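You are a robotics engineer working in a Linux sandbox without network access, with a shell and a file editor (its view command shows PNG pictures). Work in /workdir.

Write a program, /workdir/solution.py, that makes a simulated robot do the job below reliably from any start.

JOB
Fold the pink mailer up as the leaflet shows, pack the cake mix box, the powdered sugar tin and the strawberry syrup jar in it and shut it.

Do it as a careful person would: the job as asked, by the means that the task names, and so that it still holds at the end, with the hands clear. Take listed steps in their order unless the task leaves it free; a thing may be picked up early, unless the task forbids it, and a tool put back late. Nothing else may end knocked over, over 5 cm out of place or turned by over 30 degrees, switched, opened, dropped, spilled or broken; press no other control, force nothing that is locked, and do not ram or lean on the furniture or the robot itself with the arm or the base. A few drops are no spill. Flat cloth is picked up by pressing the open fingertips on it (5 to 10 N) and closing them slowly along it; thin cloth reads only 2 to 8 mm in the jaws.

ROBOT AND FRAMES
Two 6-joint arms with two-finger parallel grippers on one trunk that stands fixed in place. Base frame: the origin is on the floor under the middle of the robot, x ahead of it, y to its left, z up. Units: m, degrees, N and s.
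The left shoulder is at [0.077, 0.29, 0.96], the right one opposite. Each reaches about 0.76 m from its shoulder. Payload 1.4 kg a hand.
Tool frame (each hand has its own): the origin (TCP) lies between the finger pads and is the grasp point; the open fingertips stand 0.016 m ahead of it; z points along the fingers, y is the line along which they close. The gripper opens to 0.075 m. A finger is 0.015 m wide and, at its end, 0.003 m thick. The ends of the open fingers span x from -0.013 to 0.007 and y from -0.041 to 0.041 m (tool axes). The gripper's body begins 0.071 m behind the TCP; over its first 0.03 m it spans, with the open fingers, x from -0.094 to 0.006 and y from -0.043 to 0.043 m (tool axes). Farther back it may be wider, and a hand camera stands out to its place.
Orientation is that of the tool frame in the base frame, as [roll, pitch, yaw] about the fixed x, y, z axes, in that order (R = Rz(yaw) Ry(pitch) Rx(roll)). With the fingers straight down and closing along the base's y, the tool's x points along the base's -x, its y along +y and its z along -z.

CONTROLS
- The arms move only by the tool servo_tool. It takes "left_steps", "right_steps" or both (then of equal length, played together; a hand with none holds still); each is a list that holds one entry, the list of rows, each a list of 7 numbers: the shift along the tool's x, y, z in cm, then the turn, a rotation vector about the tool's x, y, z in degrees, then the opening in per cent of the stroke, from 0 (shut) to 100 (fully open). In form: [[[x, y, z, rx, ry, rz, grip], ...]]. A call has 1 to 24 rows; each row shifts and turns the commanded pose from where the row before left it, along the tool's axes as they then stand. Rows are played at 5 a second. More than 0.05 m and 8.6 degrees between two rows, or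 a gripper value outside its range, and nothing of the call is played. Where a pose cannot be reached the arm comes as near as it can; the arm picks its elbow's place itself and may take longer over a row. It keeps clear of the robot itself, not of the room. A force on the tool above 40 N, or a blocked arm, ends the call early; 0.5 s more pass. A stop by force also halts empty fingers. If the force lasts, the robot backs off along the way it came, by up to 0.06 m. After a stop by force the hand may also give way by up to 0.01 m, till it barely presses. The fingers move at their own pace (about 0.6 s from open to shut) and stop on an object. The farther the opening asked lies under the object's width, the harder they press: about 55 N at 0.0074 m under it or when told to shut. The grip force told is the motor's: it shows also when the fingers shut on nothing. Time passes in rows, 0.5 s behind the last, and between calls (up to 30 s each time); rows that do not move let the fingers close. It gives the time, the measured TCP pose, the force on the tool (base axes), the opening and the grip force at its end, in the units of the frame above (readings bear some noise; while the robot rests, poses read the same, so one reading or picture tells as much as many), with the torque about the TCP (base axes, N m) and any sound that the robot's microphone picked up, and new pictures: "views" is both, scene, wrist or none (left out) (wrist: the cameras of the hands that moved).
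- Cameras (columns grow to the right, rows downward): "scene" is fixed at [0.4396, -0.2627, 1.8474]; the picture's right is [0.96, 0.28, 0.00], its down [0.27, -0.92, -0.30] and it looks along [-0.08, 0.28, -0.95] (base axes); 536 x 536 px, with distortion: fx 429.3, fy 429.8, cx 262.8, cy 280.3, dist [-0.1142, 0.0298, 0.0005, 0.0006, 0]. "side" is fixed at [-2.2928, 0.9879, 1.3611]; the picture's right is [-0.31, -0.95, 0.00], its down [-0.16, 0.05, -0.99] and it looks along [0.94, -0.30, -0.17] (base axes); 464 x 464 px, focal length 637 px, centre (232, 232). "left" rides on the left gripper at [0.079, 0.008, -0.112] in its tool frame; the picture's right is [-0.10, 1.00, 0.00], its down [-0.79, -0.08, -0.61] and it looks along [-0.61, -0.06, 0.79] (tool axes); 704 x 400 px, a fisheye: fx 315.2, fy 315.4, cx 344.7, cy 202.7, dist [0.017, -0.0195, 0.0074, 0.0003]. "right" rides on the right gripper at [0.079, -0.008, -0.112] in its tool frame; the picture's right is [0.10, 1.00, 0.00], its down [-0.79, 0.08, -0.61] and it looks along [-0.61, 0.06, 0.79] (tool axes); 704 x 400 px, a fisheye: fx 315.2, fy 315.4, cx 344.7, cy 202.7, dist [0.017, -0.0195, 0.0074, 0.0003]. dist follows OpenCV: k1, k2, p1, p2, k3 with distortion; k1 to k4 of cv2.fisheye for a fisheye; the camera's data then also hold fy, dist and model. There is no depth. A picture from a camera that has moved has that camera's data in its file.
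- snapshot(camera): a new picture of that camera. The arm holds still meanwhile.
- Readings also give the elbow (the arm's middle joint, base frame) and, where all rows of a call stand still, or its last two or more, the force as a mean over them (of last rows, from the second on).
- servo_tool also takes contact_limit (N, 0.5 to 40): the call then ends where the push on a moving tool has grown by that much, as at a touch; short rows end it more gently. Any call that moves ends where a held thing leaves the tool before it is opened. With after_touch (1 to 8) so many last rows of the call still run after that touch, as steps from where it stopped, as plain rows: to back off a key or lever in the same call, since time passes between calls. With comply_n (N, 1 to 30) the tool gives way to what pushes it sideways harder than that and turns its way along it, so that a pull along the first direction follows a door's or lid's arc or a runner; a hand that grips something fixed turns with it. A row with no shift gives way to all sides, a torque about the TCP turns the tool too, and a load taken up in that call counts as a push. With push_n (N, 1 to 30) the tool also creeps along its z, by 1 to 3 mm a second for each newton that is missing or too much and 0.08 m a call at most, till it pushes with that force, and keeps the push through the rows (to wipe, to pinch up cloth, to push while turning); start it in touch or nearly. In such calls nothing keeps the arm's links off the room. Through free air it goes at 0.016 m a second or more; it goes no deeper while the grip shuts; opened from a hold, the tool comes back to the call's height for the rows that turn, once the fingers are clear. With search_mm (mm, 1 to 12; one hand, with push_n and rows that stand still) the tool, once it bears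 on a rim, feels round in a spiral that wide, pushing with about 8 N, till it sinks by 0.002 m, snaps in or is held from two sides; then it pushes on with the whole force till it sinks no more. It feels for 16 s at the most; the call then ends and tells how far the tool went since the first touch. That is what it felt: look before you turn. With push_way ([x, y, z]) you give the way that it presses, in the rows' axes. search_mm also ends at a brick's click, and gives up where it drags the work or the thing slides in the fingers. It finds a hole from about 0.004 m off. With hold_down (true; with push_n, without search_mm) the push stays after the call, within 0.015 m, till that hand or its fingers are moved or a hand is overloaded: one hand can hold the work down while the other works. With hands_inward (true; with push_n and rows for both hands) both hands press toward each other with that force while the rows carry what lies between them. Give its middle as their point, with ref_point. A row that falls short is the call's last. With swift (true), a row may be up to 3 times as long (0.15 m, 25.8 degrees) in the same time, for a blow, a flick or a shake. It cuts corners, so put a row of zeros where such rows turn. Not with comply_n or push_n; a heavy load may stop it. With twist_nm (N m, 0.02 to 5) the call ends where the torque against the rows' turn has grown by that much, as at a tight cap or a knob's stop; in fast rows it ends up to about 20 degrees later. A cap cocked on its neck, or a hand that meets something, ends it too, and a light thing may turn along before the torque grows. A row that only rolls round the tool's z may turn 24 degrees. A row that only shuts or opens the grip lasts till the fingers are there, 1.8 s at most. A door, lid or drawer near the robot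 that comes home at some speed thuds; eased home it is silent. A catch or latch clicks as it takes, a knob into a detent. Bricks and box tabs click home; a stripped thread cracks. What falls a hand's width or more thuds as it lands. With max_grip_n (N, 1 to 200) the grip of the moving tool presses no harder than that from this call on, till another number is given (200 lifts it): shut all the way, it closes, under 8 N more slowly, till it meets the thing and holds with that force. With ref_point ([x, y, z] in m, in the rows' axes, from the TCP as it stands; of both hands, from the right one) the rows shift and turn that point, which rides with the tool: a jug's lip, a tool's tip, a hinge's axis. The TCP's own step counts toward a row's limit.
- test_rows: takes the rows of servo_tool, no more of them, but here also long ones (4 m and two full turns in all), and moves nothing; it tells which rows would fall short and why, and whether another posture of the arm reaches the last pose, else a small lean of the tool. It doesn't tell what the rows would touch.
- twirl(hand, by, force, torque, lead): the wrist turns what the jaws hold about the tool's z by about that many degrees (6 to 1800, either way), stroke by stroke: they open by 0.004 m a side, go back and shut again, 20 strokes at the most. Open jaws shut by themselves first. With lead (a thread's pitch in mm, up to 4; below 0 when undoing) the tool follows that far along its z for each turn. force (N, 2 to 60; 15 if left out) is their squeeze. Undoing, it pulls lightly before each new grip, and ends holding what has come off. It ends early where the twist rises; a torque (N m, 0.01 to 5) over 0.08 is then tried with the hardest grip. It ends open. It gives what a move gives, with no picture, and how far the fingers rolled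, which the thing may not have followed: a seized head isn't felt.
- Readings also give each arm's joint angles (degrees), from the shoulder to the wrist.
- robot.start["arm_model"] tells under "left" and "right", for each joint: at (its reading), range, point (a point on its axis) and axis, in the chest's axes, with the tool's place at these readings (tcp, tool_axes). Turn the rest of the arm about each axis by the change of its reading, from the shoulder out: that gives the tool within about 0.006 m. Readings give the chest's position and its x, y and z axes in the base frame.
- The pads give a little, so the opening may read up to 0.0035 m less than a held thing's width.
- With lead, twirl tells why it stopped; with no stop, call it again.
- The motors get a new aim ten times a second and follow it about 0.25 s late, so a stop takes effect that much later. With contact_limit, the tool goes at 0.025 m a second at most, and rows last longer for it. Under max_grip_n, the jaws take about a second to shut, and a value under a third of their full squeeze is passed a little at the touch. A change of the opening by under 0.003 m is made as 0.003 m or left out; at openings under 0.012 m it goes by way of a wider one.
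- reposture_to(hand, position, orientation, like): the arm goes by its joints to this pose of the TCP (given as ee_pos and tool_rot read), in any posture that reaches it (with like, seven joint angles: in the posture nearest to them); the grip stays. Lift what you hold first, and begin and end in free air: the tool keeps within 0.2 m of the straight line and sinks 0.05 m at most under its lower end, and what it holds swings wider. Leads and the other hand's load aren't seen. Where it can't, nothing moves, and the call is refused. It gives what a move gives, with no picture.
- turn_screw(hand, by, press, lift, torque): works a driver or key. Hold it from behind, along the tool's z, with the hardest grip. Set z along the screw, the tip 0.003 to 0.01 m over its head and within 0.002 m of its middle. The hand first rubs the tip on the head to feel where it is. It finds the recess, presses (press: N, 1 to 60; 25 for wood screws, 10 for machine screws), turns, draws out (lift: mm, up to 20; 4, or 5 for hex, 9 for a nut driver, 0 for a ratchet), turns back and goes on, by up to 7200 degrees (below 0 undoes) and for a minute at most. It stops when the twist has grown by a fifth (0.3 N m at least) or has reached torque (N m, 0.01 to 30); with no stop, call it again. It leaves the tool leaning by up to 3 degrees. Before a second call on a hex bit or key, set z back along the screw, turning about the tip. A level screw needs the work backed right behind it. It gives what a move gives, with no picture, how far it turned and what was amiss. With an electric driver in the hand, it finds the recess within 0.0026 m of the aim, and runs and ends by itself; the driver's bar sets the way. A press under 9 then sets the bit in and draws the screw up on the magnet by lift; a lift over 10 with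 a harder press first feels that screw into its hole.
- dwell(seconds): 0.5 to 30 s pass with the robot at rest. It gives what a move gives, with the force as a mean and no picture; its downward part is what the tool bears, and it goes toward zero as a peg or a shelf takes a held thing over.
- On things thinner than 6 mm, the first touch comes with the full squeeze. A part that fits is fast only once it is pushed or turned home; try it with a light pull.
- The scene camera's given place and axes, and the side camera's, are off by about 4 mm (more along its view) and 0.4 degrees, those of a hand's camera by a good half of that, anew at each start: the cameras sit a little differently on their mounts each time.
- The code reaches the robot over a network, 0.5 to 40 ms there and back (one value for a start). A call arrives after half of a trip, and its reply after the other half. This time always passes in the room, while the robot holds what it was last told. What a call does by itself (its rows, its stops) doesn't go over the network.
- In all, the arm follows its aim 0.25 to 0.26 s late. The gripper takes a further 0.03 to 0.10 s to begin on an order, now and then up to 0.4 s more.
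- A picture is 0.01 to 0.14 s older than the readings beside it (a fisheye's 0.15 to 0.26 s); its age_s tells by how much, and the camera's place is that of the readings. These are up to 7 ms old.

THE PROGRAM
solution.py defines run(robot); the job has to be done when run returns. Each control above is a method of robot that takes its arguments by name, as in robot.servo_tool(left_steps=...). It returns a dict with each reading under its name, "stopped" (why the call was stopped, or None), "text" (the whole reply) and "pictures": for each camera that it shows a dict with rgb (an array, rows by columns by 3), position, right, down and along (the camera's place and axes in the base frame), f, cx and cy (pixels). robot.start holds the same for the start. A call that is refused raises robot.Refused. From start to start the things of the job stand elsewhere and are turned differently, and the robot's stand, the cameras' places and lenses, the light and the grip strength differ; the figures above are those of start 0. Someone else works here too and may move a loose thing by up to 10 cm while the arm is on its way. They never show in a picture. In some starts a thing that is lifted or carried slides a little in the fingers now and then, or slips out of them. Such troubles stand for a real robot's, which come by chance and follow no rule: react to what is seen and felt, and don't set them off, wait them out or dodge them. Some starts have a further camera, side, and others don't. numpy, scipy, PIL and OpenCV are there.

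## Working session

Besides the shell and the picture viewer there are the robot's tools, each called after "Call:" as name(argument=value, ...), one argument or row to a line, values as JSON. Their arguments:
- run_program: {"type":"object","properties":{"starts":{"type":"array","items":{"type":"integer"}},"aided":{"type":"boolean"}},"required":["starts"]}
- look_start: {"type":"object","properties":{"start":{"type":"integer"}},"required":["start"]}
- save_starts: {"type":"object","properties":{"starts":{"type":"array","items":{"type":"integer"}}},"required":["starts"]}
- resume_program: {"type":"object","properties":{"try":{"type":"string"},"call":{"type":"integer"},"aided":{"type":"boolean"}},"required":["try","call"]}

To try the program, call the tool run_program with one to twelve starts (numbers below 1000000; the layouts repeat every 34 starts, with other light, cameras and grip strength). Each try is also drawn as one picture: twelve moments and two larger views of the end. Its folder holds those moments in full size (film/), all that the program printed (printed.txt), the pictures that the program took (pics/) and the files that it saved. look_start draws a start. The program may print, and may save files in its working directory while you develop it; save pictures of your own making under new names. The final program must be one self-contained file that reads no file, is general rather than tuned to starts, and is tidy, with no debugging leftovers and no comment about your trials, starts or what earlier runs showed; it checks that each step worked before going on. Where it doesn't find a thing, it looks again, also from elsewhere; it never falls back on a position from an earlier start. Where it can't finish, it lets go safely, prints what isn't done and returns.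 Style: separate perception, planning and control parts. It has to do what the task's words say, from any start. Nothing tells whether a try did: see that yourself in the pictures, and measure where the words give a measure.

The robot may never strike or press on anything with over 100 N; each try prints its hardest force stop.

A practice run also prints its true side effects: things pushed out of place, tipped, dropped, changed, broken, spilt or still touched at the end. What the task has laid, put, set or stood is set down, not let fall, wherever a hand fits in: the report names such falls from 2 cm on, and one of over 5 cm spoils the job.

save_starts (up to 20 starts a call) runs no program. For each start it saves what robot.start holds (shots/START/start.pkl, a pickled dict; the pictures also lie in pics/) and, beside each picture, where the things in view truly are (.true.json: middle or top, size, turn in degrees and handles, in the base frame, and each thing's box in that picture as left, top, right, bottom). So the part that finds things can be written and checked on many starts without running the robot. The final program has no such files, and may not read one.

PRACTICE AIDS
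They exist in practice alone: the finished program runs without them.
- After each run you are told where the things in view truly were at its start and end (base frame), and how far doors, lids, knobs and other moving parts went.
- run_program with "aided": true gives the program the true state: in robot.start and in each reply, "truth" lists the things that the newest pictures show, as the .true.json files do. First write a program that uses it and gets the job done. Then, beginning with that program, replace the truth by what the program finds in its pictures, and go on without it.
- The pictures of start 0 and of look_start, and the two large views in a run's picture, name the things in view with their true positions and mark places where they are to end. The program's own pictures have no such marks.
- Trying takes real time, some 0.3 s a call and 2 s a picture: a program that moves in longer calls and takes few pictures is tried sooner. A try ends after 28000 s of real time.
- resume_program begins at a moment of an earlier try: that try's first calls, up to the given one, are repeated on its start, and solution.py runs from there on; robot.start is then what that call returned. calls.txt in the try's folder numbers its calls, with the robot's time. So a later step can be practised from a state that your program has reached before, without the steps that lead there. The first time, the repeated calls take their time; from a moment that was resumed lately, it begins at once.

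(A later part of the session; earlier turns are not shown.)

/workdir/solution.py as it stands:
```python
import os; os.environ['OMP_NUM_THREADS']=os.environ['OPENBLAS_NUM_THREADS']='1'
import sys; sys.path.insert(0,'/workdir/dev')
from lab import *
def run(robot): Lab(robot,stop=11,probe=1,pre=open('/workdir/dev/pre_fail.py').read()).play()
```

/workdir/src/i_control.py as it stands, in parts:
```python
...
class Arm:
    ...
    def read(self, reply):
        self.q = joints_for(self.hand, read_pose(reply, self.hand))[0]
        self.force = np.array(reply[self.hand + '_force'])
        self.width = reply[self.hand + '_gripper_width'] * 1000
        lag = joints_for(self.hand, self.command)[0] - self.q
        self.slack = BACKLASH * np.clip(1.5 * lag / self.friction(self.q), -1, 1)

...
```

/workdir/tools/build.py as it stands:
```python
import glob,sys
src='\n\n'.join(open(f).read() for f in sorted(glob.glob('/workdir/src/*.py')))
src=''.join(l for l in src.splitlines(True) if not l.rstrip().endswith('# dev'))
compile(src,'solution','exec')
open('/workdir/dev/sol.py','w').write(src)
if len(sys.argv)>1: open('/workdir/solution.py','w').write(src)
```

```bash
cd /workdir; tools/sum 107 2>&1 | head -120; ls keep; wc -l src/*.py
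```

```text
### 107_start319
0@0 1@64 2@132 3@184 4@280 5@354 6@400 7@461 8@492 9@526 563 s: roll broke off: provoked
591 s: roll broke off: a hand is caught on something
10@644 11@778 END t=778 M(407,132,-91.3) ba=89 r.frea=90 fr=89 l.ou=90 r.ou=90 l.baea=90 r.baea=90 l.frea=90 l.ri=94 r.ri=79 l.in=85 r.in=100
### 107_start326
0@0 1@52 2@150 !! 204.4   11: the arm would meet the robot's body; short by 0.004 m and 1.0 degrees)
!! 211.1  w 3: the arm would meet the robot's body; short by 0.004 m and 0.0 degrees)
211 s: pinch_lift broke off: a pose could not be reached
3@281 4@439 5@519 6@572 7@603 8@630    118 FAILED 118l:44/190 119r:44/258 ba+10 l.wi-3 | ba=21
9@739 772 s: roll broke off: provoked
798 s: roll broke off: a hand is caught on something
10@856 11@958 END t=958 M(404,119,-92.6) fr=89 l.frea=90 l.ou=90 r.frea=90 ba=90 r.ou=90 l.ri=91 l.baea=90 r.ri=79 l.in=88 r.baea=90 r.in=100
### 107_start331
0@0 !! 31.8 row 10 (left hand): the arm was blocked (arm near the other arm)
1@56 2@184 3@209 4@323 5@398 6@449 7@512 8@540 9@576 612 s: roll broke off: provoked
10@699 11@798 END t=798 M(387,82,-88.4) ba=89 r.ou=90 r.baea=90 r.ri=92 fr=88 r.frea=90 r.in=87 l.baea=90 l.ou=90 l.frea=90 l.ri=94 l.in=86
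### 107_start332
0@0 1@52 2@85 3@114 4@196 5@275 6@319 7@352 8@384    063 FAILED 063l:30/192 064r:44/222 d(-1,7,-1) ba+4 l.baea-4 | M(391,196,-94) ba=25
   065 FAILED 065l:45/261 066r:60/206 ba+4 l.baea-4 | 
   067 FAILED 067l:32/192 068r:40/280 ba+4 l.baea-4 | 
   069 FAILED 069l:38/250 070r:54/216 ba+4 l.baea-4 | 
473 s: stopped raising the back wall: the mailer is not to be seen
Not done: raising the back wall, rolling a side in, packing the goods, folding a wing, shutting the lid
17@473 END t=473 M(391,196,-94.3) r.in=18 r.frea=90 r.baea=88 fr=84 ba=25 l.frea=94 l.baea=72 l.in=19
### 107_start333
0@0 1@51 2@82 3@110 4@183 5@255 6@304 7@338 8@367    060 FAILED 060l:5/196 061r:20/209 d(-1,25,-2) ba+4 r.wi-3 | M(410,165,-99) ba=27
   062 FAILED 062l:24/275 063r:40/204 ba+4 r.wi-3 | 
   064 FAILED 064l:17/192 065r:28/272 ba+4 r.wi-3 | 
   066 FAILED 066l:28/253 067r:27/197 ba+4 r.wi-3 | 
444 s: stopped raising the back wall: the mailer is not to be seen
Not done: raising the back wall, rolling a side in, packing the goods, folding a wing, shutting the lid
17@444 END t=444 M(408,165,-98.8) r.frea=91 r.baea=91 r.in=18 fr=85 ba=27 l.frea=92 l.baea=68 l.in=14
### 107_start334
0@0 1@51 2@85 3@113 4@187 5@255 6@303 7@367 8@395    063 FAILED 063l:13/176 064r:27/242 d(-23,34,-1) ba+7 | M(422,160,-82) ba=29
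   065 FAILED 065l:26/211 066r:29/193 ba+7 | 
   067 FAILED 067l:15/185 068r:29/242 ba+7 | 
   069 FAILED 069l:25/240 070r:20/191 ba+7 | 
457 s: stopped raising the back wall: the mailer is not to be seen
Not done: raising the back wall, rolling a side in, packing the goods, folding a wing, shutting the lid
17@457 END t=457 M(420,160,-82.0) fr=85 r.frea=91 l.frea=93 ba=29 r.baea=89 r.in=15 l.baea=70 l.in=18
### 107_start335
0@0 1@58 2@86 3@116 4@221 5@292 6@348 7@380 8@415 9@468 502 s: roll broke off: provoked
535 s: roll broke off: a hand is caught on something
565 s: roll broke off: a hand is caught on something
10@612 11@699 END t=699 M(389,-97,-103.7) fr=89 l.frea=90 r.frea=90 l.ou=90 r.ou=90 l.ri=93 ba=90 r.ri=94 r.in=86 l.in=86 l.baea=90 r.baea=90
### 107_start336
0@0 1@51 2@81 3@112 4@201 5@257 6@307 7@339 !! 348.1  w 5: the arm would meet the robot's body; short by 0.004 m and 0.0 degrees)
348 s: front_ear broke off: a pose could not be reached
8@386    067 FAILED 067l:25/182 068r:14/252 d(-17,12,-3) ba+6 l.ou-3 l.wi-5 | M(421,87,-87) ba=25
485 s: carry broke off: the jaws missed the wall
   072 FAILED 072l:84/220 073r:82/273 d(-22,-3,-1) ba-25 r.ou+3 l.in+5 | M(433,85,-86)
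   078 FAILED 078l:108/212 079r:78/285 fr+3 ba-26 r.in+5 l.in+5 | M(382,49,-77)
9@587 623 s: roll broke off: provoked
649 s: roll broke off: a hand is caught on something
10@708 11@812 END t=812 M(392,71,-81.5) fr=89 l.frea=90 l.ou=90 l.ri=94 r.frea=90 l.in=86 r.in=100 ba=89 l.baea=90 r.ri=80 r.ou=90 r.baea=90
### 107_start337
0@0 1@57 2@155 3@182 4@260 5@312 6@365 7@478 8@509    082 FAILED 082l:42/196 083r:109/234 ba-8 l.baea-5 | M(389,73,-110) ba=15
   084 FAILED 084l:82/279 085r:85/219 ba-8 l.baea-5 | 
   088 FAILED 088l:9/83 fr+19 ba-21 r.ou-3 r.in-8 r.wi-7 l.baea-43 l.ou-4 | 
   091 FAILED 091l:17/79 fr+21 ba-22 li+5 fl+9 r.ou-4 r.in-8 r.wi-3 l.frea-4 l.baea-41 l.ou-5 l.in+6 l.wi+3 | 
603 s: carry broke off: the jaws missed the wall
622 s: carry broke off: the hands do not reach there
 -595627 s: crank broke off: the hands do not reach there
9@732 765 s: roll broke off: provoked
10@817 11@897 END t=897 M(378,93,-87.9) l.ou=90 fr=88 ba=89 l.frea=90 l.baea=90 r.frea=90 r.ou=90 r.baea=90 r.ri=82 l.ri=94 l.in=86 r.in=97
### 107_start338
0@0 1@56 2@90 3@118 4@258 5@329 6@376 7@406 8@432    068 FAILED 068l:46/198 069r:54/235 ba+10 | ba=19
9@516 550 s: roll broke off: provoked
10@599 11@682 END t=682 M(385,96,-88.1) r.in=102 r.ri=77 fr=89 r.ou=90 r.frea=90 ba=88 r.baea=90 l.frea=90 l.ou=90 l.baea=90 l.ri=94 l.in=86
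sol_087.py
sol_097.py
   115 src/a_geometry.py
   127 src/b_robot.py
   130 src/c_mailer.py
   487 src/d_perception.py
   112 src/e_eyes.py
   277 src/f0_planning.py
   631 src/f1_steps.py
   202 src/g_stands.py
   306 src/i_control.py
   562 src/j_moves.py
   335 src/k_job.py
  3284 total
```

```bash
cd /workdir; cat src/k_job.py
```

```text
# ---------------------------------------------------------------------------------------------
# The job
# ---------------------------------------------------------------------------------------------

# How a side may be left by a roll: the angles of its outer wall, rim and inner wall.
SIDE_STATES = [(90, 78, 100), (52, 33, 78), (48, 20, 48), (38, 5, 27), (3, 0, 19)]
# How the lid and its flap may be left by a try at shutting.
LID_STATES = [(90, 90), (57, 70), (33, 60), (3, 35), (3, 70)]
TUCKED = 76     # from this angle of the lid on, its flap is in the box


class Job(Hands):
    """The steps of the job. Each is checked by a look, and tried again if it did not work."""

    def __init__(self, rig):
        super().__init__(rig)
        self.home = None                    # where the board stood at first
        self.made, self.shunned = [], []    # the moves of this step, and the mailer's places at which they failed

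    def steps(self):
        return ([('finding the things', self.get_bearings)] +
                [('creasing a side', self.fold, ('inner', side)) for side in SIDES] +
                [('raising the front wall', self.fold, 'front')] +
                [(f'folding a {ear} in', self.fold, (ear, side)) for ear in ('back ear', 'front ear') for side in SIDES] +
                [('raising the back wall', self.raise_back)] +
                [('rolling a side in', self.lock_side)] * len(SIDES) +
                [('packing the goods', self.pack)] * len(GOODS) +
                [('folding a wing', self.fold, ('wing', side)) for side in SIDES] +
                [('shutting the lid', self.close)])

    def work(self):
        steps = self.steps()
        for k, step in enumerate(steps):
            if k < self.first: continue  # dev
            self.begin(k, step[1], step[2:])  # dev
            if not self.perform(*step):
                print('Not done:', ', '.join(dict.fromkeys(title for title, *_ in steps[k:])))
                break
        self.withdraw(HANDS)
        self.begin(17, self.put_board_back, ())  # dev
        if self.home is not None and not self.perform('putting the board back', self.put_board_back):
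            print('Not done: putting the board back')
        self.clear_away()

    def perform(self, title, step, *args):
        self.made, self.shunned = [], []
        try:
            step(*args)
        except Exception as trouble:
            print(traceback.format_exc()[-600:] if not isinstance(trouble, Trouble) else '', end='')  # dev
            print(f"{self.rig.reply['t']:.0f} s: stopped {title}: {trouble}")
            return False
        print(f"{self.rig.reply['t']:.0f} s: done with {title}", *[move.__name__ for move in self.made], sep=', ')
        return True

    def clear_away(self):
        self.withdraw(HANDS)
        try:
            self.go({hand: replace(PARKED[hand], width=OPEN) for hand in HANDS})
        except Trouble as trouble:
            print(f'The arms stay where they are: {trouble}')

    def whim_for(self, move):
        return 0 if move in (self.drag, self.carry) else min(0.12 * self.made.count(move), 0.36)

    def attempt(self, move, *args):
        """Makes a move, in another way if this step has made it before; if it breaks off, the hands withdraw."""
        Option.whim = self.whim_for(move)
        self.made.append(move)
        try:
            return move(*args)
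        except Trouble as trouble:
            print(f"{self.rig.reply['t']:.0f} s: {move.__name__} broke off: {trouble}")
            self.shunned += [place_of(self.mailer.pose)] * isinstance(trouble, Barred)
            self.withdraw()
        finally:
            Option.whim = 0
            self.eyes.pushed(6, 2.5, 1)

    def get_bearings(self):
        """Looks round from high up, and then at the blank from many sides, which shows the arms' errors."""
        views = [self.eyes.view(hand, self.rig.robot.start['pictures'][hand]) for hand in HANDS]
        seen = self.eyes.discover(views)
        for toward, pitch in ((0, 15), (45, 20), (-45, 20)):
            R = rz(toward) @ ry(-pitch) @ DOWN
            views += self.look({hand: [Way(frame(R, (310, 220 * side + toward, 990)), OPEN)] for hand, side in zip(HANDS, SIDES)})
            seen = (seen and self.eyes.follow(views[-2:])) or self.eyes.discover(views[-2:])
        self.survey() if seen else self.sweep_for_blank()
        self.eyes.take_stock(views)
        for swing, pitch, roll, far in ((30, -10, 12, 290), (-35, 15, -15, 270), (-15, -15, 17, 250), (45, 20, -8, 270)):
            views += self.watch(self.mailer.pose[:3, 3], spread=80, swing=swing, pitch=pitch, roll=roll, far=far)
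            self.eyes.follow(views[-2:])
        self.eyes.tracker.anchor()
        self.eyes.take_stock(views)
        for target in ((600, -200), (650, 300), (450, -450), (700, 0)):
            if 'board' not in [block.name for block in self.planner.blocks]:
                views += self.watch(np.array([*target, TABLE]), pitch=20, far=420)
                self.eyes.take_stock(views)
        self.view_board(40)
        self.eyes.mark_table()
        self.home = self.planner.block('board').pose

    def sweep_for_blank(self):
        for target in product((330, 480), (0, 200, -200)):
            if self.eyes.discover(self.watch(np.array([*target, TABLE]), far=450)):
                return
        raise Trouble('the mailer is not to be seen')

    def stand(self, stage):
        """Slides the mailer to where the arms can do a stage of the job, with the board out of its way."""
        target = choose_stand(self.planner, stage, self.shunned)
        if target is None:
            return
        enough = stage_value(self.planner.supposing(mailer=replace(self.mailer, pose=target)), stage, self.planner.floor) - 0.1
        misses = [np.inf] * 2
        for _ in range(8):
            miss = max(np.divide(apart(self.mailer.pose, target), (7, 2.2)))
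            if miss < 1 or miss > 0.8 * misses[-2] or (miss < 3.5 and stage_value(self.planner, stage, enough) > enough):
                return
            self.note('stand %s %s %.2f' % (stage, vec(place_of(target)), enough))  # dev
            by = clearing_shift(self.planner, target)
            if by is None:
                misses.append(miss)
                stop = next_stop(self.planner, target)
                by_wall = self.planner.keeper or self.eyes.tracker.locked or (
                    self.made.count(self.carry) < 3 and carry_plan(self.planner.supposing(floor=0.15), stop).options)
                self.attempt(self.carry if by_wall else self.drag, stop)
                self.survey()
            else:
                self.shift_board(by)

    def shift_board(self, by):
        self.attempt(self.shove, by)
        self.view_board(np.linalg.norm(by))

    def view_board(self, reach):
        """Finds the board and the goods on it anew; gives the names of the goods that are not known."""
        board = self.planner.block('board')
        elsewhere = [b.name for b in self.planner.blocks if b not in riders(self.planner)]
        views, sought = self.locate(board, reach), [good for good in GOODS if good.name not in elsewhere]
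        for swing, pitch in ((30, 10), (-30, 25), (None, None)):
            sought = self.eyes.find_goods(sought, views)
            if not sought or swing is None:
                return [good.name for good in sought]
            views = self.glance(board.pose[:3, 3], swing, pitch, 380)

    def put_board_back(self):
        """Shifts the board to where it stood, in several steps if no hand can take it all the way."""
        self.locate(self.planner.block('board'))
        for _ in range(7):
            by = (self.home - self.planner.block('board').pose)[:3, 3]
            if np.linalg.norm(by) < 25:
                return
            part = next((part for part in (1, 0.6) if shove_plan(self.planner.supposing(floor=0.2), part * by).options), 0.4)
            self.shift_board(part * by)
        raise Trouble('the board does not get back to its place')

    def fold(self, name):
        """Folds a panel till it is seen to rest far enough up."""
        stage, crush = kind(name), 22
        for _ in range(8):
            angle = self.mailer.angle(name)
            if angle >= LEAST[stage]:
                return
            if angle < LIFTED and self.made.count(self.pinch_lift) >= 2:
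                self.shunned.append(place_of(self.mailer.pose))
            self.stand('box' if stage == 'wing' else stage)
            if stage in ('wing', 'front ear'):
                self.attempt(self.wing if stage == 'wing' else self.front_ear, name[1])
            elif stage == 'inner' or angle < LIFTED:
                self.attempt(self.pinch_lift, name)
            elif stage == 'front':
                self.attempt(self.scoop, name, crush)
                crush = min(crush + 3, 30)
            else:
                self.attempt(self.scoop, name)
            self.survey(name)
        if self.mailer.angle(name) < LEAST[stage] - 3:
            raise Trouble(f'the {stage} does not stay folded')

    def raise_back(self):
        """Raises the back wall and keeps hold of its ear. The box is moved if the other hand has no room for its side."""
        for _ in range(5):
            if not self.planner.keeper:
                self.crank_up()
            if self.planner.keeper:
                self.attempt(self.tilt_back, 87)
            self.survey('back')
            if self.planner.keeper and 80 < self.mailer.angle('back') and self.made.count(self.tilt_back) < 3:
                if roll_plan(self.planner, SIDES[HANDS.index(self.planner.keeper)]).value < 0.1:
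                    self.stand('box')
            if self.planner.keeper and 85 < self.mailer.angle('back') < 89:
                return
        if not self.planner.keeper or not 83 < self.mailer.angle('back') < 91:
            raise Trouble('the back wall does not stand')

    def crank_up(self):
        """Cranks the back wall up and looks how far it has got. If it has stuck on the way, the hand lets go."""
        self.stand('crank')
        start = place_of(self.mailer.pose)
        self.attempt(self.crank)
        if self.planner.keeper:
            views = self.watch(apply(self.mailer.pose, (0, 15, 25)))
            self.eyes.decide(views, [{'back': angle} for angle in (self.mailer.angle('back'), 62, 42)])
            if self.mailer.angle('back') < 70:
                self.shunned.append(start)
                self.withdraw(HANDS)
                self.eyes.expect({'back': max(self.mailer.angle('back') - 30, 5)}, 12)

    def lock_side(self):
        """Rolls a side over its two ears till its tabs have clicked into their slots, or it stands all the same."""
        locked = [side for side in SIDES if ('outer', side) in self.eyes.tracker.locked]
        side = -locked[0] if locked else SIDES[HANDS.index(self.planner.keeper)]
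        creases, ear, clicks = [(name, side) for name in ('outer', 'rim', 'inner')], ('back ear', side), self.rig.clicks
        for _ in range(6):
            if locked and self.planner.keeper != HANDS[side < 0]:
                self.attempt(self.take_over, -side)
                self.survey(ear)
            if locked:
                self.stand('box')
            rolled = self.mailer.angle(creases[0]) > 80 and sum(map(self.mailer.angle, creases)) > 245
            if rolled and self.made.count(self.reseat) == 2:
                break
            for last in (105, 112, 120):
                if not rolled and self.mailer.angle(ear) < LEAST['back ear']:
                    self.attempt(self.back_ear, side, last)
                    self.survey(ear)
            self.attempt(self.reseat if rolled else self.roll, side)
            if self.rig.clicks - clicks >= 2:
                break
            self.withdraw()
            views = self.watch(apply(self.mailer.pose, (side * 90, 0, 40)))
            self.eyes.decide(views, [dict(zip(creases, angles)) for angles in SIDE_STATES])
            self.survey()
        else:
            raise Trouble('the tabs of a side do not click in')
        self.eyes.tracker.lock(creases + [('front ear', side), ear] + ['front'] * len(locked))
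        if locked:
            self.withdraw(HANDS)
            self.survey()

    def pack(self):
        """Packs one more good: the nearest one that there is a way to pack."""
        if not any(block.packed is not None for block in self.planner.blocks):
            self.view_board(30)
        loose = [self.planner.block(good.name) for good in GOODS if self.planner.block(good.name).packed is None]
        for good in sorted(loose, key=lambda g: min(np.linalg.norm(g.pose[:3, 3] - MOUNT[hand]) for hand in HANDS)):
            if self.put_in(good):
                return self.straighten(good)
            self.made = []
        raise Trouble(f"the {' and the '.join(good.name for good in loose)} could not be packed")

    def put_in(self, good):
        """Tells whether a good has got into the box. One that is hard to take is first turned or brought nearer."""
        self.locate(good)
        for _ in range(10):
            Option.whim = self.whim_for(self.transfer)
            move, how = packing_move(self.planner, good, 0.3 - 0.1 * min(self.made.count(self.transfer), 3)) or (None, None)
            Option.whim = 0
            if move is None:
                return False
            if move == 'shift':
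                self.shift_board(how)
            else:
                self.attempt(self.nudge if move == 'turn' else self.transfer, good, how)
            if self.in_box(good):
                return True
        return False

    def straighten(self, good):
        for _ in range(2):
            if misplaced(self.planner, good):
                self.attempt(self.adjust, good)
                if not self.in_box(good):
                    raise Trouble(f'the {good.name} is no longer in the box')

    def in_box(self, good):
        """Looks where a good has got to, and tells whether it is in the box."""
        good.packed = None
        near = np.linalg.norm((good.pose - self.mailer.pose)[:3, 3]) < 130
        if not near or self.eyes.find(good, self.survey(), 18, 15) <= SURE:
            try:
                self.locate(good)
            except Trouble:
                if not self.mailer.holds(good):
                    raise
                print(f'The {good.name} was let go in the box and is seen nowhere else; it is taken to be in there')
        if self.mailer.holds(good):
            good.packed = inverse(self.mailer.pose) @ good.pose
        return good.packed is not None

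    def locate(self, block, reach=30):
        """Finds a thing anew, from other sides and farther round if need be. Gives the views that show it."""
        is_good = block.name in PLACES
        for swing, pitch, far, more in ((0, 20, 300, 0), (0, 15, 380, 100), (30, 25, 400, 130), (-30, 5, 450, 220)):
            views = self.glance(block.pose[:3, 3], swing, pitch, far + block.size[0] / 3)
            if views and self.eyes.find(block, views, reach + more, *((90, 7) if is_good else (30, 0))) > SURE:
                block.pose = self.resting(block.pose) if is_good else block.pose
                return views
        raise Trouble(f'the {block.name} is not to be seen')

    def close(self):
        """Tucks the flap in and presses the lid home, till it is seen to stay down."""
        for _ in range(8):
            if self.mailer.angle('lid') < TUCKED:
                self.stand('box')
                self.attempt(self.shut)
            else:
                self.attempt(self.press_home)
                if self.lid_is_down():
                    return
            self.view_lid()
        raise Trouble('the lid does not stay shut')

    def view_lid(self):
        """Looks whether the flap is in behind the front wall. If the lid stands open, its wings are seen to."""
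        views = self.watch(apply(self.mailer.pose, (0, 0, 70)))
        self.eyes.decide(views, [dict(lid=lid, flap=flap) for lid, flap in LID_STATES])
        if self.mailer.angle('lid') >= TUCKED and self.eyes.follow(views):
            return self.eyes.expect({'lid': 90, 'flap': 90, ('wing', 1): 90, ('wing', -1): 90}, 1)
        self.survey('lid', 'flap')
        if self.mailer.angle('lid') < 15:
            for side in SIDES:
                self.fold(('wing', side))

    def lid_is_down(self):
        paths = profile_plan(self.planner).ways(self.mailer)
        views = self.look(paths) if paths else self.survey()
        down, *ajar = (self.eyes.misfit(views, dict(lid=lid, flap=179 - lid)) for lid in (91, 82, 74))
        self.note('down %.2f ajar %.2f %.2f' % (down, *ajar))  # dev
        return down < min(0.25, *ajar)


def run(robot):
    Job(Rig(robot)).work()
```

```bash
cd /workdir; python3 tools/build.py X | tail -3; grep -n "def crank" -A75 src/j_moves.py | head -150; grep -n "def crank_plan" -A75 src/f1_steps.py
```

```text
293:    def crank(self):
294-        """Raises the back wall by its ear, and keeps hold of it."""
295-        (hand, ways), = self.approach(crank_plan, crank_advance(self.planner)).items()
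296-        M, arm = self.mailer.pose, self.arms[hand]
297-        self.move({hand: [ways[1]]})
298-        self.rig.settle([hand], 2)
299-        if self.rig.grip(hand, 0, hold=1) < 1.2:
300-            raise Trouble('the jaws missed the back ear')
301-        self.note('gripped', M, hand)  # dev
302-        rise, press = ([replace(w, width=0) for w in part] for part in (ways[2:-5], ways[-5:]))
303-        self.move({hand: rise}, step=14)
304-        self.note('cranked', M, hand, truth=1)  # dev
305-        self.eyes.pushed(15, 5, 3, rise[-1].carry @ M)
306-        self.eyes.expect({'back': 25}, 12)
307-        drift = shift(*(apply(arm.pose(), tip()) - apply(arm.goal.pose, tip()))[:2])
308-        press = [replace(w, pose=drift @ w.pose) for w in press]
309-        last = self.pin(hand, press)
310-        self.note('stop', M, hand, truth=1)  # dev
311-        self.rig.grip(hand, 0, hold=2)
312-        self.note('held', M, hand, truth=1)  # dev
313-        self.planner.keeper = hand
314-        self.eyes.pushed(10, 4, 1, drift @ last.carry @ M)
315-        self.eyes.expect(last.angles, 5)
316-
317-    def pin(self, hand, ways):
318-        """Takes a back ear down the waypoints while it pivots in a light grip; gives the one that is reached.
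319-        An ear that lags cocks the jaws. The hand then goes back a little, and pulls harder till the ear runs again."""
320-        arm, M, k = self.arms[hand], self.mailer.pose, 0
321-        for squeeze, more in PIN_TRIES:
322-            self.move({hand: [ways[k].pressing(M, (0, -1, -6))]})
323-            self.rig.grip(hand, 0, squeeze, hold=2)
324-            self.note('eased', M, hand, truth=1)  # dev
325-            for k in range(k + 1, len(ways)):
326-                self.move({hand: [replace(ways[k], force=ways[k].force - M[:3, :3] @ (0, more, more / 3))]}, step=5, hold=2)
327-                self.note('pin', M, hand, truth=1)  # dev
328-                if arm.miss()[2] < -5:
329-                    break
330-                more *= arm.miss()[2] < 4
331-            else:
332-                self.move({hand: ways[-1:]}, hold=3)
333-                return ways[-1]
334-            k = max(k - 2, 0)
335-        self.move({hand: [ways[k].pressing(M, (0, -1, -6))]}, step=5)
336-        return ways[k]
337-
338-    def tilt_back(self, angle):
339-        """Turns the hand that holds a back ear till the back wall stands at this angle."""
340-        hand, M = self.planner.keeper, self.mailer.pose
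341-        pose = M @ about(rx(angle - self.mailer.angle('back')), (0, 66.5, CARD / 2)) @ inverse(M) @ self.arms[hand].pose()
342-        self.move({hand: [Way(pose).pressing(M, (0, 0, -8), apply(inverse(pose) @ M, (apply(inverse(M), pose[:3, 3])[0], 25, 0)))]}, step=6)
343-        self.eyes.pushed(3, 1)
344-        self.eyes.expect({'back': angle}, 4)
345-
346-    def back_ear(self, side, last):
347-        """Bends a back ear that stands out too far inward again."""
348-        (hand, ways), = self.approach(back_ear_plan, side, last).items()
349-        M = self.mailer.pose
350-        self.move({hand: ways[1:]}, step=12, hold=2)
351-        self.note('bent', M, hand, truth=1)  # dev
352-        self.move({hand: [w.moved(M) for w in ways[:2:-1]] + [ways[3].moved(M, y=-30, z=50)]}, step=20)
353-        self.eyes.expect({('back ear', side): 86}, 6)
354-
355-    def roll(self, side):
356-        """Rolls a side over its ears while the other hand holds the mailer down."""
357-        (hand, ways), = self.approach(roll_plan, side).items()
358-        M, holder = self.mailer.pose, self.planner.keeper
359-        self.move({hand: [ways[1].moved(M, z=12)]})
360-        self.move({hand: [ways[1]]}, step=4)
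361-        self.rig.settle([hand], 2)
362-        hold = self.arms[holder].goal
363-        hold = replace(hold, at=apply(inverse(hold.pose) @ M, (-side * 85, 20, 0)))
364-
365-        def holding(w):
366-            return {holder: [replace(hold, force=np.r_[-0.5 * w.force[:2], -14])]}
367-
368-        self.move({hand: ways[2:5], **holding(ways[4])}, step=8, max_grip_n=200)
205:def crank_plan(planner, ahead):
206-    """The farther the wall has risen before its ear is let pivot, the less likely the ear is to jam."""
207-    side, first = crank_side(planner.mailer), planner.mailer.angle('back')
208-    return planner.best([Option(np.interp(first + lean + end, [36, 51, 54, 60], [1, 0.75, 0.18, 0]) + 0.005 * (back + splay - 18), HANDS[side > 0],
209-                                crank_ways, side, (149, 101), lean, min(lean + end, 72 - first), back, splay, ahead)
210-                         for lean, end, back, splay in product(range(-6, 25, 3), (48, 45, 42), (0, 4, 8), (18, 23))])
211-
212-
213-def roll_ways(mailer, side, along, camera, lean, tilt, radius=24):
214-    """Shut fingers lift a side by its edge. Then the jaws part, and the inner finger rolls it over the
215-    ears and closes it against the outer one. It pushes close to the rim, so that the rim takes its share of
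216-    the bend; to slide there, it lets the side spring back a little. A side that is already bent far is first
217-    raised by the outer finger alone, as its inner wall would else drag the ears along."""
218-    outer, rim, inner = ('outer', side), ('rim', side), ('inner', side)
219-    E, first, start = mailer.crease(outer), mailer.angle(outer), mailer.angle(inner) + mailer.angle(rim)
220-    touch, ears = (outer, rim, inner), (('front ear', side), ('back ear', side))
221-    finger = -1 if camera == 0 else 1
222-
223-    def state(wall, top):
224-        share = max(np.interp(top - min(start, 20), [0, 24, 100, 170], [0, 12, 80, 85]), mailer.angle(rim))
225-        return {outer: max(wall, first), rim: share, inner: top - share}
226-
227-    def spot(angles, r):
228-        return apply(inverse(E) @ mailer.bent(angles).frames()[inner], (side * (188 + r), side * along, 0))
229-
230-    def lifting(wall, top, overlap, width):
231-        angles = state(wall, top)
232-        edge, slope = spot(angles, 71), max(angles[outer] + top, 90 - tilt)
233-        overlap = min(overlap, (edge[2] - 6) / sin(slope))
234-        point = edge + overlap * np.array([0, cos(slope), -sin(slope)]) - (4 - width / 10) * np.array([0, sin(slope), cos(slope)])
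235-        w = way(E, point, camera, (lean, -tilt), width, finger, angles=angles, touch=touch)
236-        return w.pressing(E, np.array([0, 1.4, 1.3 * cos(wall + 20)]) * (wall > 0))
237-
238-    def pushing(wall, top, r, back, width, force):
239-        angles = state(wall, top)
240-        w = way(E, spot(angles, r), camera, (lean, -back), width, finger, angles=angles, touch=touch)
241-        return touching(w, mailer, inner).pressing(E, (0, *force))
242-
243-    def raising(wall, height, back, width, force):
244-        point = apply(inverse(E) @ mailer.bent({outer: wall}).frames()[outer], (side * (108.2 + height), side * along, 0))
245-        angles = {outer: wall, rim: mailer.angle(rim), inner: mailer.angle(inner)}
246-        return way(E, point, camera, (lean, -back), width, -finger, angles=angles, touch=touch + ears).pressing(E, (0, force, 0))
247-
248-    if first + start < 100:
249-        lift = [lifting(wall, start + more, overlap, width)
250-                for wall, more, overlap, width in [(0, 0, 20, 0), (5, 14, 20, 0), (15, 27, 24, 0), (35, 27, 28, 10), (55, 26, 30, 30)]]
251-        lift += [pushing(wall, start + more, *rest) for wall, more, *rest in [
252-            (72, 21, 41, 26, 40, (1.3, 0.2)), (48, 10, 38, 33, 30, (0.3, -0.3)), (46, 10, radius - 1, 35, 30, (0.2, -1)), (70, 15, radius - 2, 27, 44, (1.4, -0.4)),
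253-            (86, 17, radius - 2, 20, 56, (1.9, -1)), (90, 35, radius - 1, 18, 58, (2.8, -3))]]
254-        lift = [lift[0].moved(E, y=-50, z=50), lift[0].moved(E, y=-16)] + lift
255-    elif start > 85:
256-        lift = [raising(first + part * (90 - first), *rest)
257-                for part, *rest in [(0, 56, tilt, OPEN, 0), (0.4, 56, tilt - 4, OPEN, 0.9), (0.8, 56, 24, 70, 1.6), (1, 56, 20, 60, 2.4), (1, 59, 14, 30, 2.4)]]
258-        lift = [lift[0].moved(E, y=-40, z=60), lift[0].moved(E, y=-9)] + lift
259-    else:
260-        lift = [pushing(first + part * (90 - first), start + more, radius, 20, 56, force)
261-                for part, more, force in [(0, 0, (0, 0)), (0.4, 4, (0.9, -0.6)), (0.8, 9, (1.6, -1.3)), (1, 13, (2.4, -2.2))]]
262-        lift = [lift[0].moved(E, y=-25, z=55), lift[0].moved(E, y=-10, z=10)] + lift
263-    top = lift[-1].angles[rim] + lift[-1].angles[inner]
264-    lift += [pushing(90, *more) for more in [(75, radius, 15, 56, (2.3, -3.8)), (95, radius, 14, 48, (1.8, -4)), (103, radius, 14, 37, (1.2, -4.5))]
265-             if more[0] > top + 5 and start <= 85]
266-    close = []
267-    for t, (top, r, back, force) in zip(np.linspace(0, 1, 5), [(115, 1, 10, (1, -5)), (135, 4, 4, (0.6, -5)), (148, 10, 0, (0.3, -4)),
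268-                                                               (156, 22, 0, (0, -2)), (160, 35, 0, (0, -1))]):
269-        angles = state(90, top)
270-        point = spot(angles, radius + r) * (1 - t, 1, 1) + (t * side * 10, 0, 0)
271-        w = way(E, point, camera, (lean + t * (-side * WALL_LEAN - lean), -back), point[1] + 4.5, finger, angles=angles,
272-                touch=(*touch, *ears, 'palm'))
273-        close.append(w.pressing(E, (0, *force)))
274-    return lift + close + [astride(mailer, side, 18, 13), astride(mailer, side, 13, 15, 22, 6)]
275-
276-
277-def astride(mailer, side, height, width, press=0, cant=0):
278-    """Jaws on both faces of a rolled side, leaning clear of the lid. From low enough the palm bears on the rim;
279-    a hand that is canted about it pushes the inner wall's foot outward."""
280-    angles = {('outer', side): 90, ('rim', side): 90, ('inner', side): 90}
```

```bash
cd /workdir; cat dev/pre_fail.py; grep -n "8@\|crank\|pin" runs/107_start332/log.txt | head -20; tail -40 runs/107_start332/log.txt | cut -c1-220
```

```text
# provoke own failures: first crank is let go half way, first roll is let go before seating, second side is over-bent
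import types
_pin,_seat,_rw=s.pin,s.seat,roll_ways
s.count={'pin':0,'seat':0}
def pin(hand,ways,s=s,_pin=_pin):
    s.count['pin']+=1
    if s.count['pin']==1 and s.mode&1: print('PROVOKED pin'); return ways[-1]
    return _pin(hand,ways)
def seat(hand,side,s=s,_seat=_seat,_rw=_rw):
    s.count['seat']+=1
    if s.count['seat']==1:
        print('PROVOKED seat'); raise Trouble('provoked')
    _seat(hand,side)
    _rw.__defaults__=(19,)
s.pin,s.seat=pin,seat
s.mode=int(abs(s.robot.start['left_ee_pos'][0])*1e4)%2
21: -36  pinch_liftL 1.00 (191,0,3) cam-90 lean(2,0)
27:85 s: done with creasing a side, pinch_lift
29: -70  pinch_liftL 1.00 (-191,0,2) cam-90 lean(-3,0)
33:114 s: done with creasing a side, pinch_lift
35: -102  pinch_liftL 0.91 (-60,-68,4) cam-0 lean(-8,-2)
44:196 s: done with raising the front wall, pinch_lift, scoop
49: -198  pinch_liftL 1.00 (107,100,2) cam-90 lean(2,2)
57:275 s: done with folding a back ear in, carry, pinch_lift, scoop
59: -250  pinch_liftL 1.00 (-107,100,2) cam-90 lean(-2,2)
67:319 s: done with folding a back ear in, pinch_lift, scoop
89:  stand crank (335,195,-90) 0.23 
92: -385  crankL 0.46 (-107,102,44) cam-90 lean(0,18)
94:     cranked  L e(-5,4,1) F(0,-2,6) w2.3 g56 | M(392,203,-95) ba=58 l.baea=71
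95:PROVOKED pin
   048  | l.baea=86
319 s: done with folding a back ear in, pinch_lift, scoop
== 6 fold(('front ear', 1),) t=319 call 296 cpu 51
 -296  front_earRL 0.25 (119,-142,41) cam-119 lean(15,15) || (-45,-70,45) cam179 lean(-15,-4)
!? 318.8 r (row 13: the arm would meet the robot's body; short by 0.005 m and 6.0 degrees; no cl
!? 318.8 r (row 14: the arm would meet the robot's body; short by 0.005 m and 4.0 degrees; no cl
!? 318.8 r (row 15: the arm would meet the robot's body; short by 0.006 m and 6.0 degrees; no cl
!? 318.8 r (row 15: the arm would meet the robot's body; short by 0.003 m and 4.0 degrees; no cl
!? 318.8 r (row 16: the arm would meet the robot's body; short by 0.005 m and 4.0 degrees; no cl
!? 328.4 r (row 1: the arm would meet the robot's body; short by 0.004 m and 1.0 degrees; no cle
!? 328.4 r (row 2: the arm would meet the robot's body; short by 0.005 m and 2.0 degrees; no cle
!? 328.4 r (row 3: the arm would meet the robot's body; short by 0.006 m and 2.0 degrees; no cle
!? 330.2 r (row 3: the arm would meet the robot's body; short by 0.005 m and 0.0 degrees; no cle
!? 330.2 r (row 4: the arm would meet the robot's body; short by 0.009 m and 0.0 degrees; no cle
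     sweep  R e(-6,-6,4) F(2,-1,0) w0.0 g44 L e(0,-1,0) F(-1,1,4) w2.7 g29 | fr=84 r.frea=170
   052  | r.frea=90
352 s: done with folding a front ear in, front_ear
== 7 fold(('front ear', -1),) t=352 call 337 cpu 58
 -337  front_earLR 0.88 (-128,-130,42) cam15 lean(-15,15) || (45,-70,45) cam2 lean(30,-4)
     sweep  L e(2,-4,0) F(-1,2,0) w0.0 g42 R e(-2,0,-2) F(1,-2,8) w2.3 g29 | l.frea=172
   056  | l.frea=94
384 s: done with folding a front ear in, front_ear
== 8 raise_back() t=384 call 366 cpu 62
  stand crank (335,195,-90) 0.23 
 -366  carryL 1.00 (0,-70,45) cam-0 lean(0,-4)
   059  | M(341,194,-91)
 -385  crankL 0.46 (-107,102,44) cam-90 lean(0,18)
     gripped  L e(0,2,1) F(0,3,0) w2.0 g56 | l.baea=89
     cranked  L e(-5,4,1) F(0,-2,6) w2.3 g56 | M(392,203,-95) ba=58 l.baea=71
PROVOKED pin
     stop  L e(-5,4,1) F(0,-2,6) w2.3 g56 | 
     held  L e(-5,7,0) F(1,-1,5) w2.3 g56 | 
   063 FAILED 063l:30/192 064r:44/222 d(-1,7,-1) ba+4 l.baea-4 | M(391,196,-94) ba=25
   065 FAILED 065l:45/261 066r:60/206 ba+4 l.baea-4 | 
   067 FAILED 067l:32/192 068r:40/280 ba+4 l.baea-4 | 
   069 FAILED 069l:38/250 070r:54/216 ba+4 l.baea-4 | 
473 s: stopped raising the back wall: the mailer is not to be seen
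Not done: raising the back wall, rolling a side in, packing the goods, folding a wing, shutting the lid
== 17 put_board_back() t=473 call 430 cpu 120
END t=473 M(391,196,-94.3) r.in=18 r.frea=90 r.baea=88 fr=84 ba=25 l.frea=94 l.baea=72 l.in=19
```

```bash
cd /workdir; cat tools/build.py | head -40; wc solution.py; grep -n "dev\b\|note(" solution.py | head; python3 -c "import ast;ast.parse(open('solution.py').read())"; python3 -m pyflakes solution.py 2>&1 | head; cp solution.py keep/sol_108.py
```

```text
import glob,sys
src='\n\n'.join(open(f).read() for f in sorted(glob.glob('/workdir/src/*.py')))
src=''.join(l for l in src.splitlines(True) if not l.rstrip().endswith('# dev'))
compile(src,'solution','exec')
open('/workdir/dev/sol.py','w').write(src)
if len(sys.argv)>1: open('/workdir/solution.py','w').write(src)
  3263  21365 173529 solution.py
python3.13: No module named pyflakes
```

Call:
run_program(
  starts=[339,340,341,342,343,344,345,346,347,348,349,350],
)

```text
start 339: the program ran to its end; ended at 1115 s after 1067 calls; force stops 0; side effects: none; picture: runs/108_start339/film.png
truly, at the start (base frame, m): pink mailer middle [0.324, 0.165, 0.741], turned -49.0 degrees; cake mix box middle [0.753, -0.171, 0.766], turned -124.0 degrees; pink mailer inside top [0.327, 0.167, 0.743], turned -49.0 degrees; powdered sugar tin middle [0.691, -0.104, 0.766], turned -139.0 degrees; strawberry syrup jar middle [0.607, -0.078, 0.773], turned -127.0 degrees; pink mailer back wall middle [0.402, 0.233, 0.741], turned to -0.0 degrees (shut 90.0, open 0.0); pink mailer left outer wall middle [0.229, 0.274, 0.741], turned to 0.0 degrees (shut 90.0, open 0.0); pink mailer left back ear middle [0.312, 0.333, 0.741], turned to 0.0 degrees (shut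 90.0, open 0.0); pink mailer front wall middle [0.247, 0.097, 0.741], turned to 0.0 degrees (shut 90.0, open 0.0); pink mailer right back ear middle [0.49, 0.13, 0.741], turned to 0.0 degrees (shut 90.0, open 0.0); pink mailer right outer wall middle [0.42, 0.056, 0.741], turned to 0.0 degrees (shut 90.0, open 0.0); pink mailer lid middle [0.478, 0.299, 0.741], turned to 0.0 degrees (shut 90.0, open 0.0); pink mailer left wall top middle [0.203, 0.304, 0.741], turned to 0.0 degrees (shut 90.0, open 0.0); pink mailer left front ear middle [0.159, 0.199, 0.741], turned to -0.0 degrees (shut 90.0, open 0.0); pink mailer left lid wing middle [0.397, 0.394, 0.741], turned to 0.0 degrees (shut 90.0, open 0.0); pink mailer right wall top middle [0.446, 0.026, 0.741], turned to 0.0 degrees (shut 90.0, open 0.0)
truly, at the end (base frame, m): pink mailer middle [0.379, 0.09, 0.741], turned -90.0 degrees; cake mix box middle [0.381, 0.121, 0.757], turned -179.0 degrees; pink mailer inside top [0.383, 0.09, 0.743], turned -90.0 degrees; powdered sugar tin middle [0.405, 0.057, 0.757], turned -90.0 degrees; strawberry syrup jar middle [0.344, 0.055, 0.764], turned -160.0 degrees; pink mailer left wall top middle [0.378, 0.195, 0.814], turned to 93.6 degrees (shut 90.0, open 0.0); pink mailer left front ear middle [0.342, 0.195, 0.777], turned to 89.6 degrees (shut 90.0, open 0.0); pink mailer left outer wall middle [0.378, 0.198, 0.778], turned to 89.6 degrees (shut 90.0, open 0.0); pink mailer left lid wing middle [0.379, 0.186, 0.785], turned to 90.7 degrees (shut 90.0, open 0.0); pink mailer left inner wall middle [0.378, 0.191, 0.778], turned to 85.9 degrees (shut 90.0, open 0.0); pink mailer left back ear middle [0.414, 0.195, 0.776], turned to 89.6 degrees (shut 90.0, open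 0.0); pink mailer lid middle [0.379, 0.09, 0.812], turned to 91.0 degrees (shut 90.0, open 0.0); pink mailer front wall middle [0.312, 0.089, 0.778], turned to 89.3 degrees (shut 90.0, open 0.0); pink mailer tuck flap middle [0.315, 0.089, 0.777], turned to 88.7 degrees (shut 90.0, open 0.0); pink mailer back wall middle [0.445, 0.09, 0.778], turned to 91.0 degrees (shut 90.0, open 0.0); dish towel middle [0.094, 0.727, 0.769], its own corners [[0.218, 0.745, 0.741], [0.069, 0.699, 0.741], [-0.003, 0.611, 0.747], [0.17, 0.791, 0.786]], 16% lying open
truly, parts that move: pink mailer back wall turns from 90 (shut) to 0 (open) degrees: -0 at the start, -0.1 to 92 on the way, 91 at the end; pink mailer left outer wall turns from 90 (shut) to 0 (open) degrees: 0 at the start, 0 to 90.3 on the way, 89.6 at the end; pink mailer left back ear turns from 90 (shut) to 0 (open) degrees: 0 at the start, 0 to 161.5 on the way, 89.6 at the end; pink mailer front wall turns from 90 (shut) to 0 (open) degrees: 0 at the start, 0 to 156.7 on the way, 89.3 at the end; pink mailer right back ear turns from 90 (shut) to 0 (open) degrees: 0 at the start, 0 to 165.9 on the way, 89.6 at the end; pink mailer right outer wall turns from 90 (shut) to 0 (open) degrees: 0 at the start, -0.1 to 90.4 on the way, 89.7 at the end; pink mailer lid turns from 90 (shut) to 0 (open) degrees: 0 at the start, -5.8 to 91 on the way, 91 at the end; pink mailer left wall top turns from 90 (shut) to 0 (open) degrees: 0 at the start, -0.5 to 98.3 on the way, 93.6 at the end
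62 s: done with finding the things
152 s: done with creasing a side, drag, drag, pinch_lift
182 s: done with creasing a side, pinch_lift
291 s: done with raising the front wall, drag, pinch_lift, scoop
344 s: done with folding a back ear in, pinch_lift, scoop
401 s: done with folding a back ear in, pinch_lift, scoop
437 s: done with folding a front ear in, front_ear
463 s: done with folding a front ear in, front_ear
523 s: done with raising the back wall, carry, crank, tilt_back
570 s: done with rolling a side in, roll
661 s: done with rolling a side in, take_over, carry, back_ear, roll
727 s: done with packing the goods, transfer, transfer
799 s: done with packing the goods, transfer, transfer
896 s: done with packing the goods, shove, transfer, transfer
939 s: done with folding a wing, wing
968 s: done with folding a wing, wing
1089 s: done with shutting the lid, shut, press_home
1110 s: done with putting the board back, shove

start 340: the program ran to its end; ended at 1186 s after 1107 calls; force stops 0; side effects: none; picture: runs/108_start340/film.png
truly, at the start (base frame, m): pink mailer middle [0.259, 0.184, 0.741], turned -20.0 degrees; cake mix box middle [0.602, -0.23, 0.766], turned -155.0 degrees; pink mailer inside top [0.26, 0.188, 0.743], turned -20.0 degrees; powdered sugar tin middle [0.583, -0.141, 0.766], turned -170.0 degrees; strawberry syrup jar middle [0.524, -0.075, 0.773], turned -158.0 degrees; pink mailer right outer wall middle [0.395, 0.134, 0.741], turned to 0.0 degrees (shut 90.0, open 0.0); pink mailer right back ear middle [0.421, 0.233, 0.741], turned to 0.0 degrees (shut 90.0, open 0.0); pink mailer right wall top middle [0.433, 0.12, 0.741], turned to 0.0 degrees (shut 90.0, open 0.0); pink mailer back wall middle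 [0.295, 0.281, 0.741], turned to -0.0 degrees (shut 90.0, open 0.0); pink mailer right inner wall middle [0.469, 0.107, 0.741], turned to 0.0 degrees (shut 90.0, open 0.0); pink mailer right front ear middle [0.351, 0.042, 0.741], turned to -0.0 degrees (shut 90.0, open 0.0); pink mailer front wall middle [0.224, 0.088, 0.741], turned to 0.0 degrees (shut 90.0, open 0.0); pink mailer right lid wing middle [0.447, 0.334, 0.741], turned to 0.0 degrees (shut 90.0, open 0.0); pink mailer lid middle [0.329, 0.376, 0.741], turned to 0.0 degrees (shut 90.0, open 0.0); pink mailer left back ear middle [0.167, 0.326, 0.741], turned to 0.0 degrees (shut 90.0, open 0.0); pink mailer left outer wall middle [0.123, 0.234, 0.741], turned to 0.0 degrees (shut 90.0, open 0.0)
truly, at the end (base frame, m): pink mailer middle [0.386, 0.082, 0.741], turned -91.0 degrees; cake mix box middle [0.388, 0.117, 0.757], turned 177.0 degrees; pink mailer inside top [0.39, 0.082, 0.743], turned -91.0 degrees; powdered sugar tin middle [0.416, 0.049, 0.757], turned 169.0 degrees; strawberry syrup jar middle [0.354, 0.048, 0.764], turned 154.0 degrees; pink mailer left wall top middle [0.388, 0.187, 0.814], turned to 93.6 degrees (shut 90.0, open 0.0); pink mailer left outer wall middle [0.388, 0.19, 0.778], turned to 89.6 degrees (shut 90.0, open 0.0); pink mailer left lid wing middle [0.388, 0.179, 0.785], turned to 89.4 degrees (shut 90.0, open 0.0); pink mailer left inner wall middle [0.388, 0.183, 0.778], turned to 85.8 degrees (shut 90.0, open 0.0); pink mailer left back ear middle [0.424, 0.186, 0.776], turned to 89.6 degrees (shut 90.0, open 0.0); mailer leaflet middle [0.578, 0.513, 0.873], turned -51.0 degrees; pink mailer lid middle [0.386, 0.082, 0.812], turned to 91.0 degrees (shut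 90.0, open 0.0); pink mailer front wall middle [0.319, 0.083, 0.778], turned to 89.3 degrees (shut 90.0, open 0.0); pink mailer tuck flap middle [0.322, 0.083, 0.777], turned to 88.7 degrees (shut 90.0, open 0.0); pink mailer back wall middle [0.452, 0.081, 0.778], turned to 91.0 degrees (shut 90.0, open 0.0); pink mailer right wall top middle [0.384, -0.023, 0.815], turned to 80.6 degrees (shut 90.0, open 0.0)
truly, parts that move: pink mailer right outer wall turns from 90 (shut) to 0 (open) degrees: 0 at the start, -0.1 to 90.4 on the way, 89.7 at the end; pink mailer right back ear turns from 90 (shut) to 0 (open) degrees: 0 at the start, 0 to 165.2 on the way, 89.6 at the end; pink mailer right wall top turns from 90 (shut) to 0 (open) degrees: 0 at the start, -3 to 98.1 on the way, 80.6 at the end; pink mailer back wall turns from 90 (shut) to 0 (open) degrees: -0 at the start, -0 to 92 on the way, 91 at the end; pink mailer right inner wall turns from 90 (shut) to 0 (open) degrees: 0 at the start, 0 to 111.5 on the way, 98.8 at the end; pink mailer right front ear turns from 90 (shut) to 0 (open) degrees: -0 at the start, -53 to 168 on the way, 89.6 at the end; pink mailer front wall turns from 90 (shut) to 0 (open) degrees: 0 at the start, 0 to 158.1 on the way, 89.3 at the end; pink mailer right lid wing turns from 90 (shut) to 0 (open) degrees: 0 at the start, 0 to 170.6 on the way, 90 at the end
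59 s: done with finding the things
177 s: done with creasing a side, shove, drag, drag, drag, pinch_lift
203 s: done with creasing a side, pinch_lift
322 s: done with raising the front wall, shove, drag, pinch_lift, scoop
399 s: done with folding a back ear in, carry, pinch_lift, scoop
451 s: done with folding a back ear in, pinch_lift, scoop
486 s: done with folding a front ear in, front_ear
517 s: done with folding a front ear in, front_ear
568 s: done with raising the back wall, carry, crank, tilt_back
621 s: done with rolling a side in, roll
719 s: done with rolling a side in, take_over, carry, back_ear, roll
785 s: transfer broke off: stopped in row 3 (left hand): the held thing left the tool; the commanded pose is now the measured one
822 s: done with packing the goods, transfer, transfer, transfer
892 s: done with packing the goods, transfer, transfer
935 s: done with packing the goods, transfer
982 s: done with folding a wing, wing
1017 s: done with folding a wing, wing
1161 s: done with shutting the lid, carry, shut, press_home
1182 s: done with putting the board back, shove

start 341: the program ran to its end; ended at 997 s after 969 calls; force stops 1, the hardest at 40 N; side effects: none; picture: runs/108_start341/film.png
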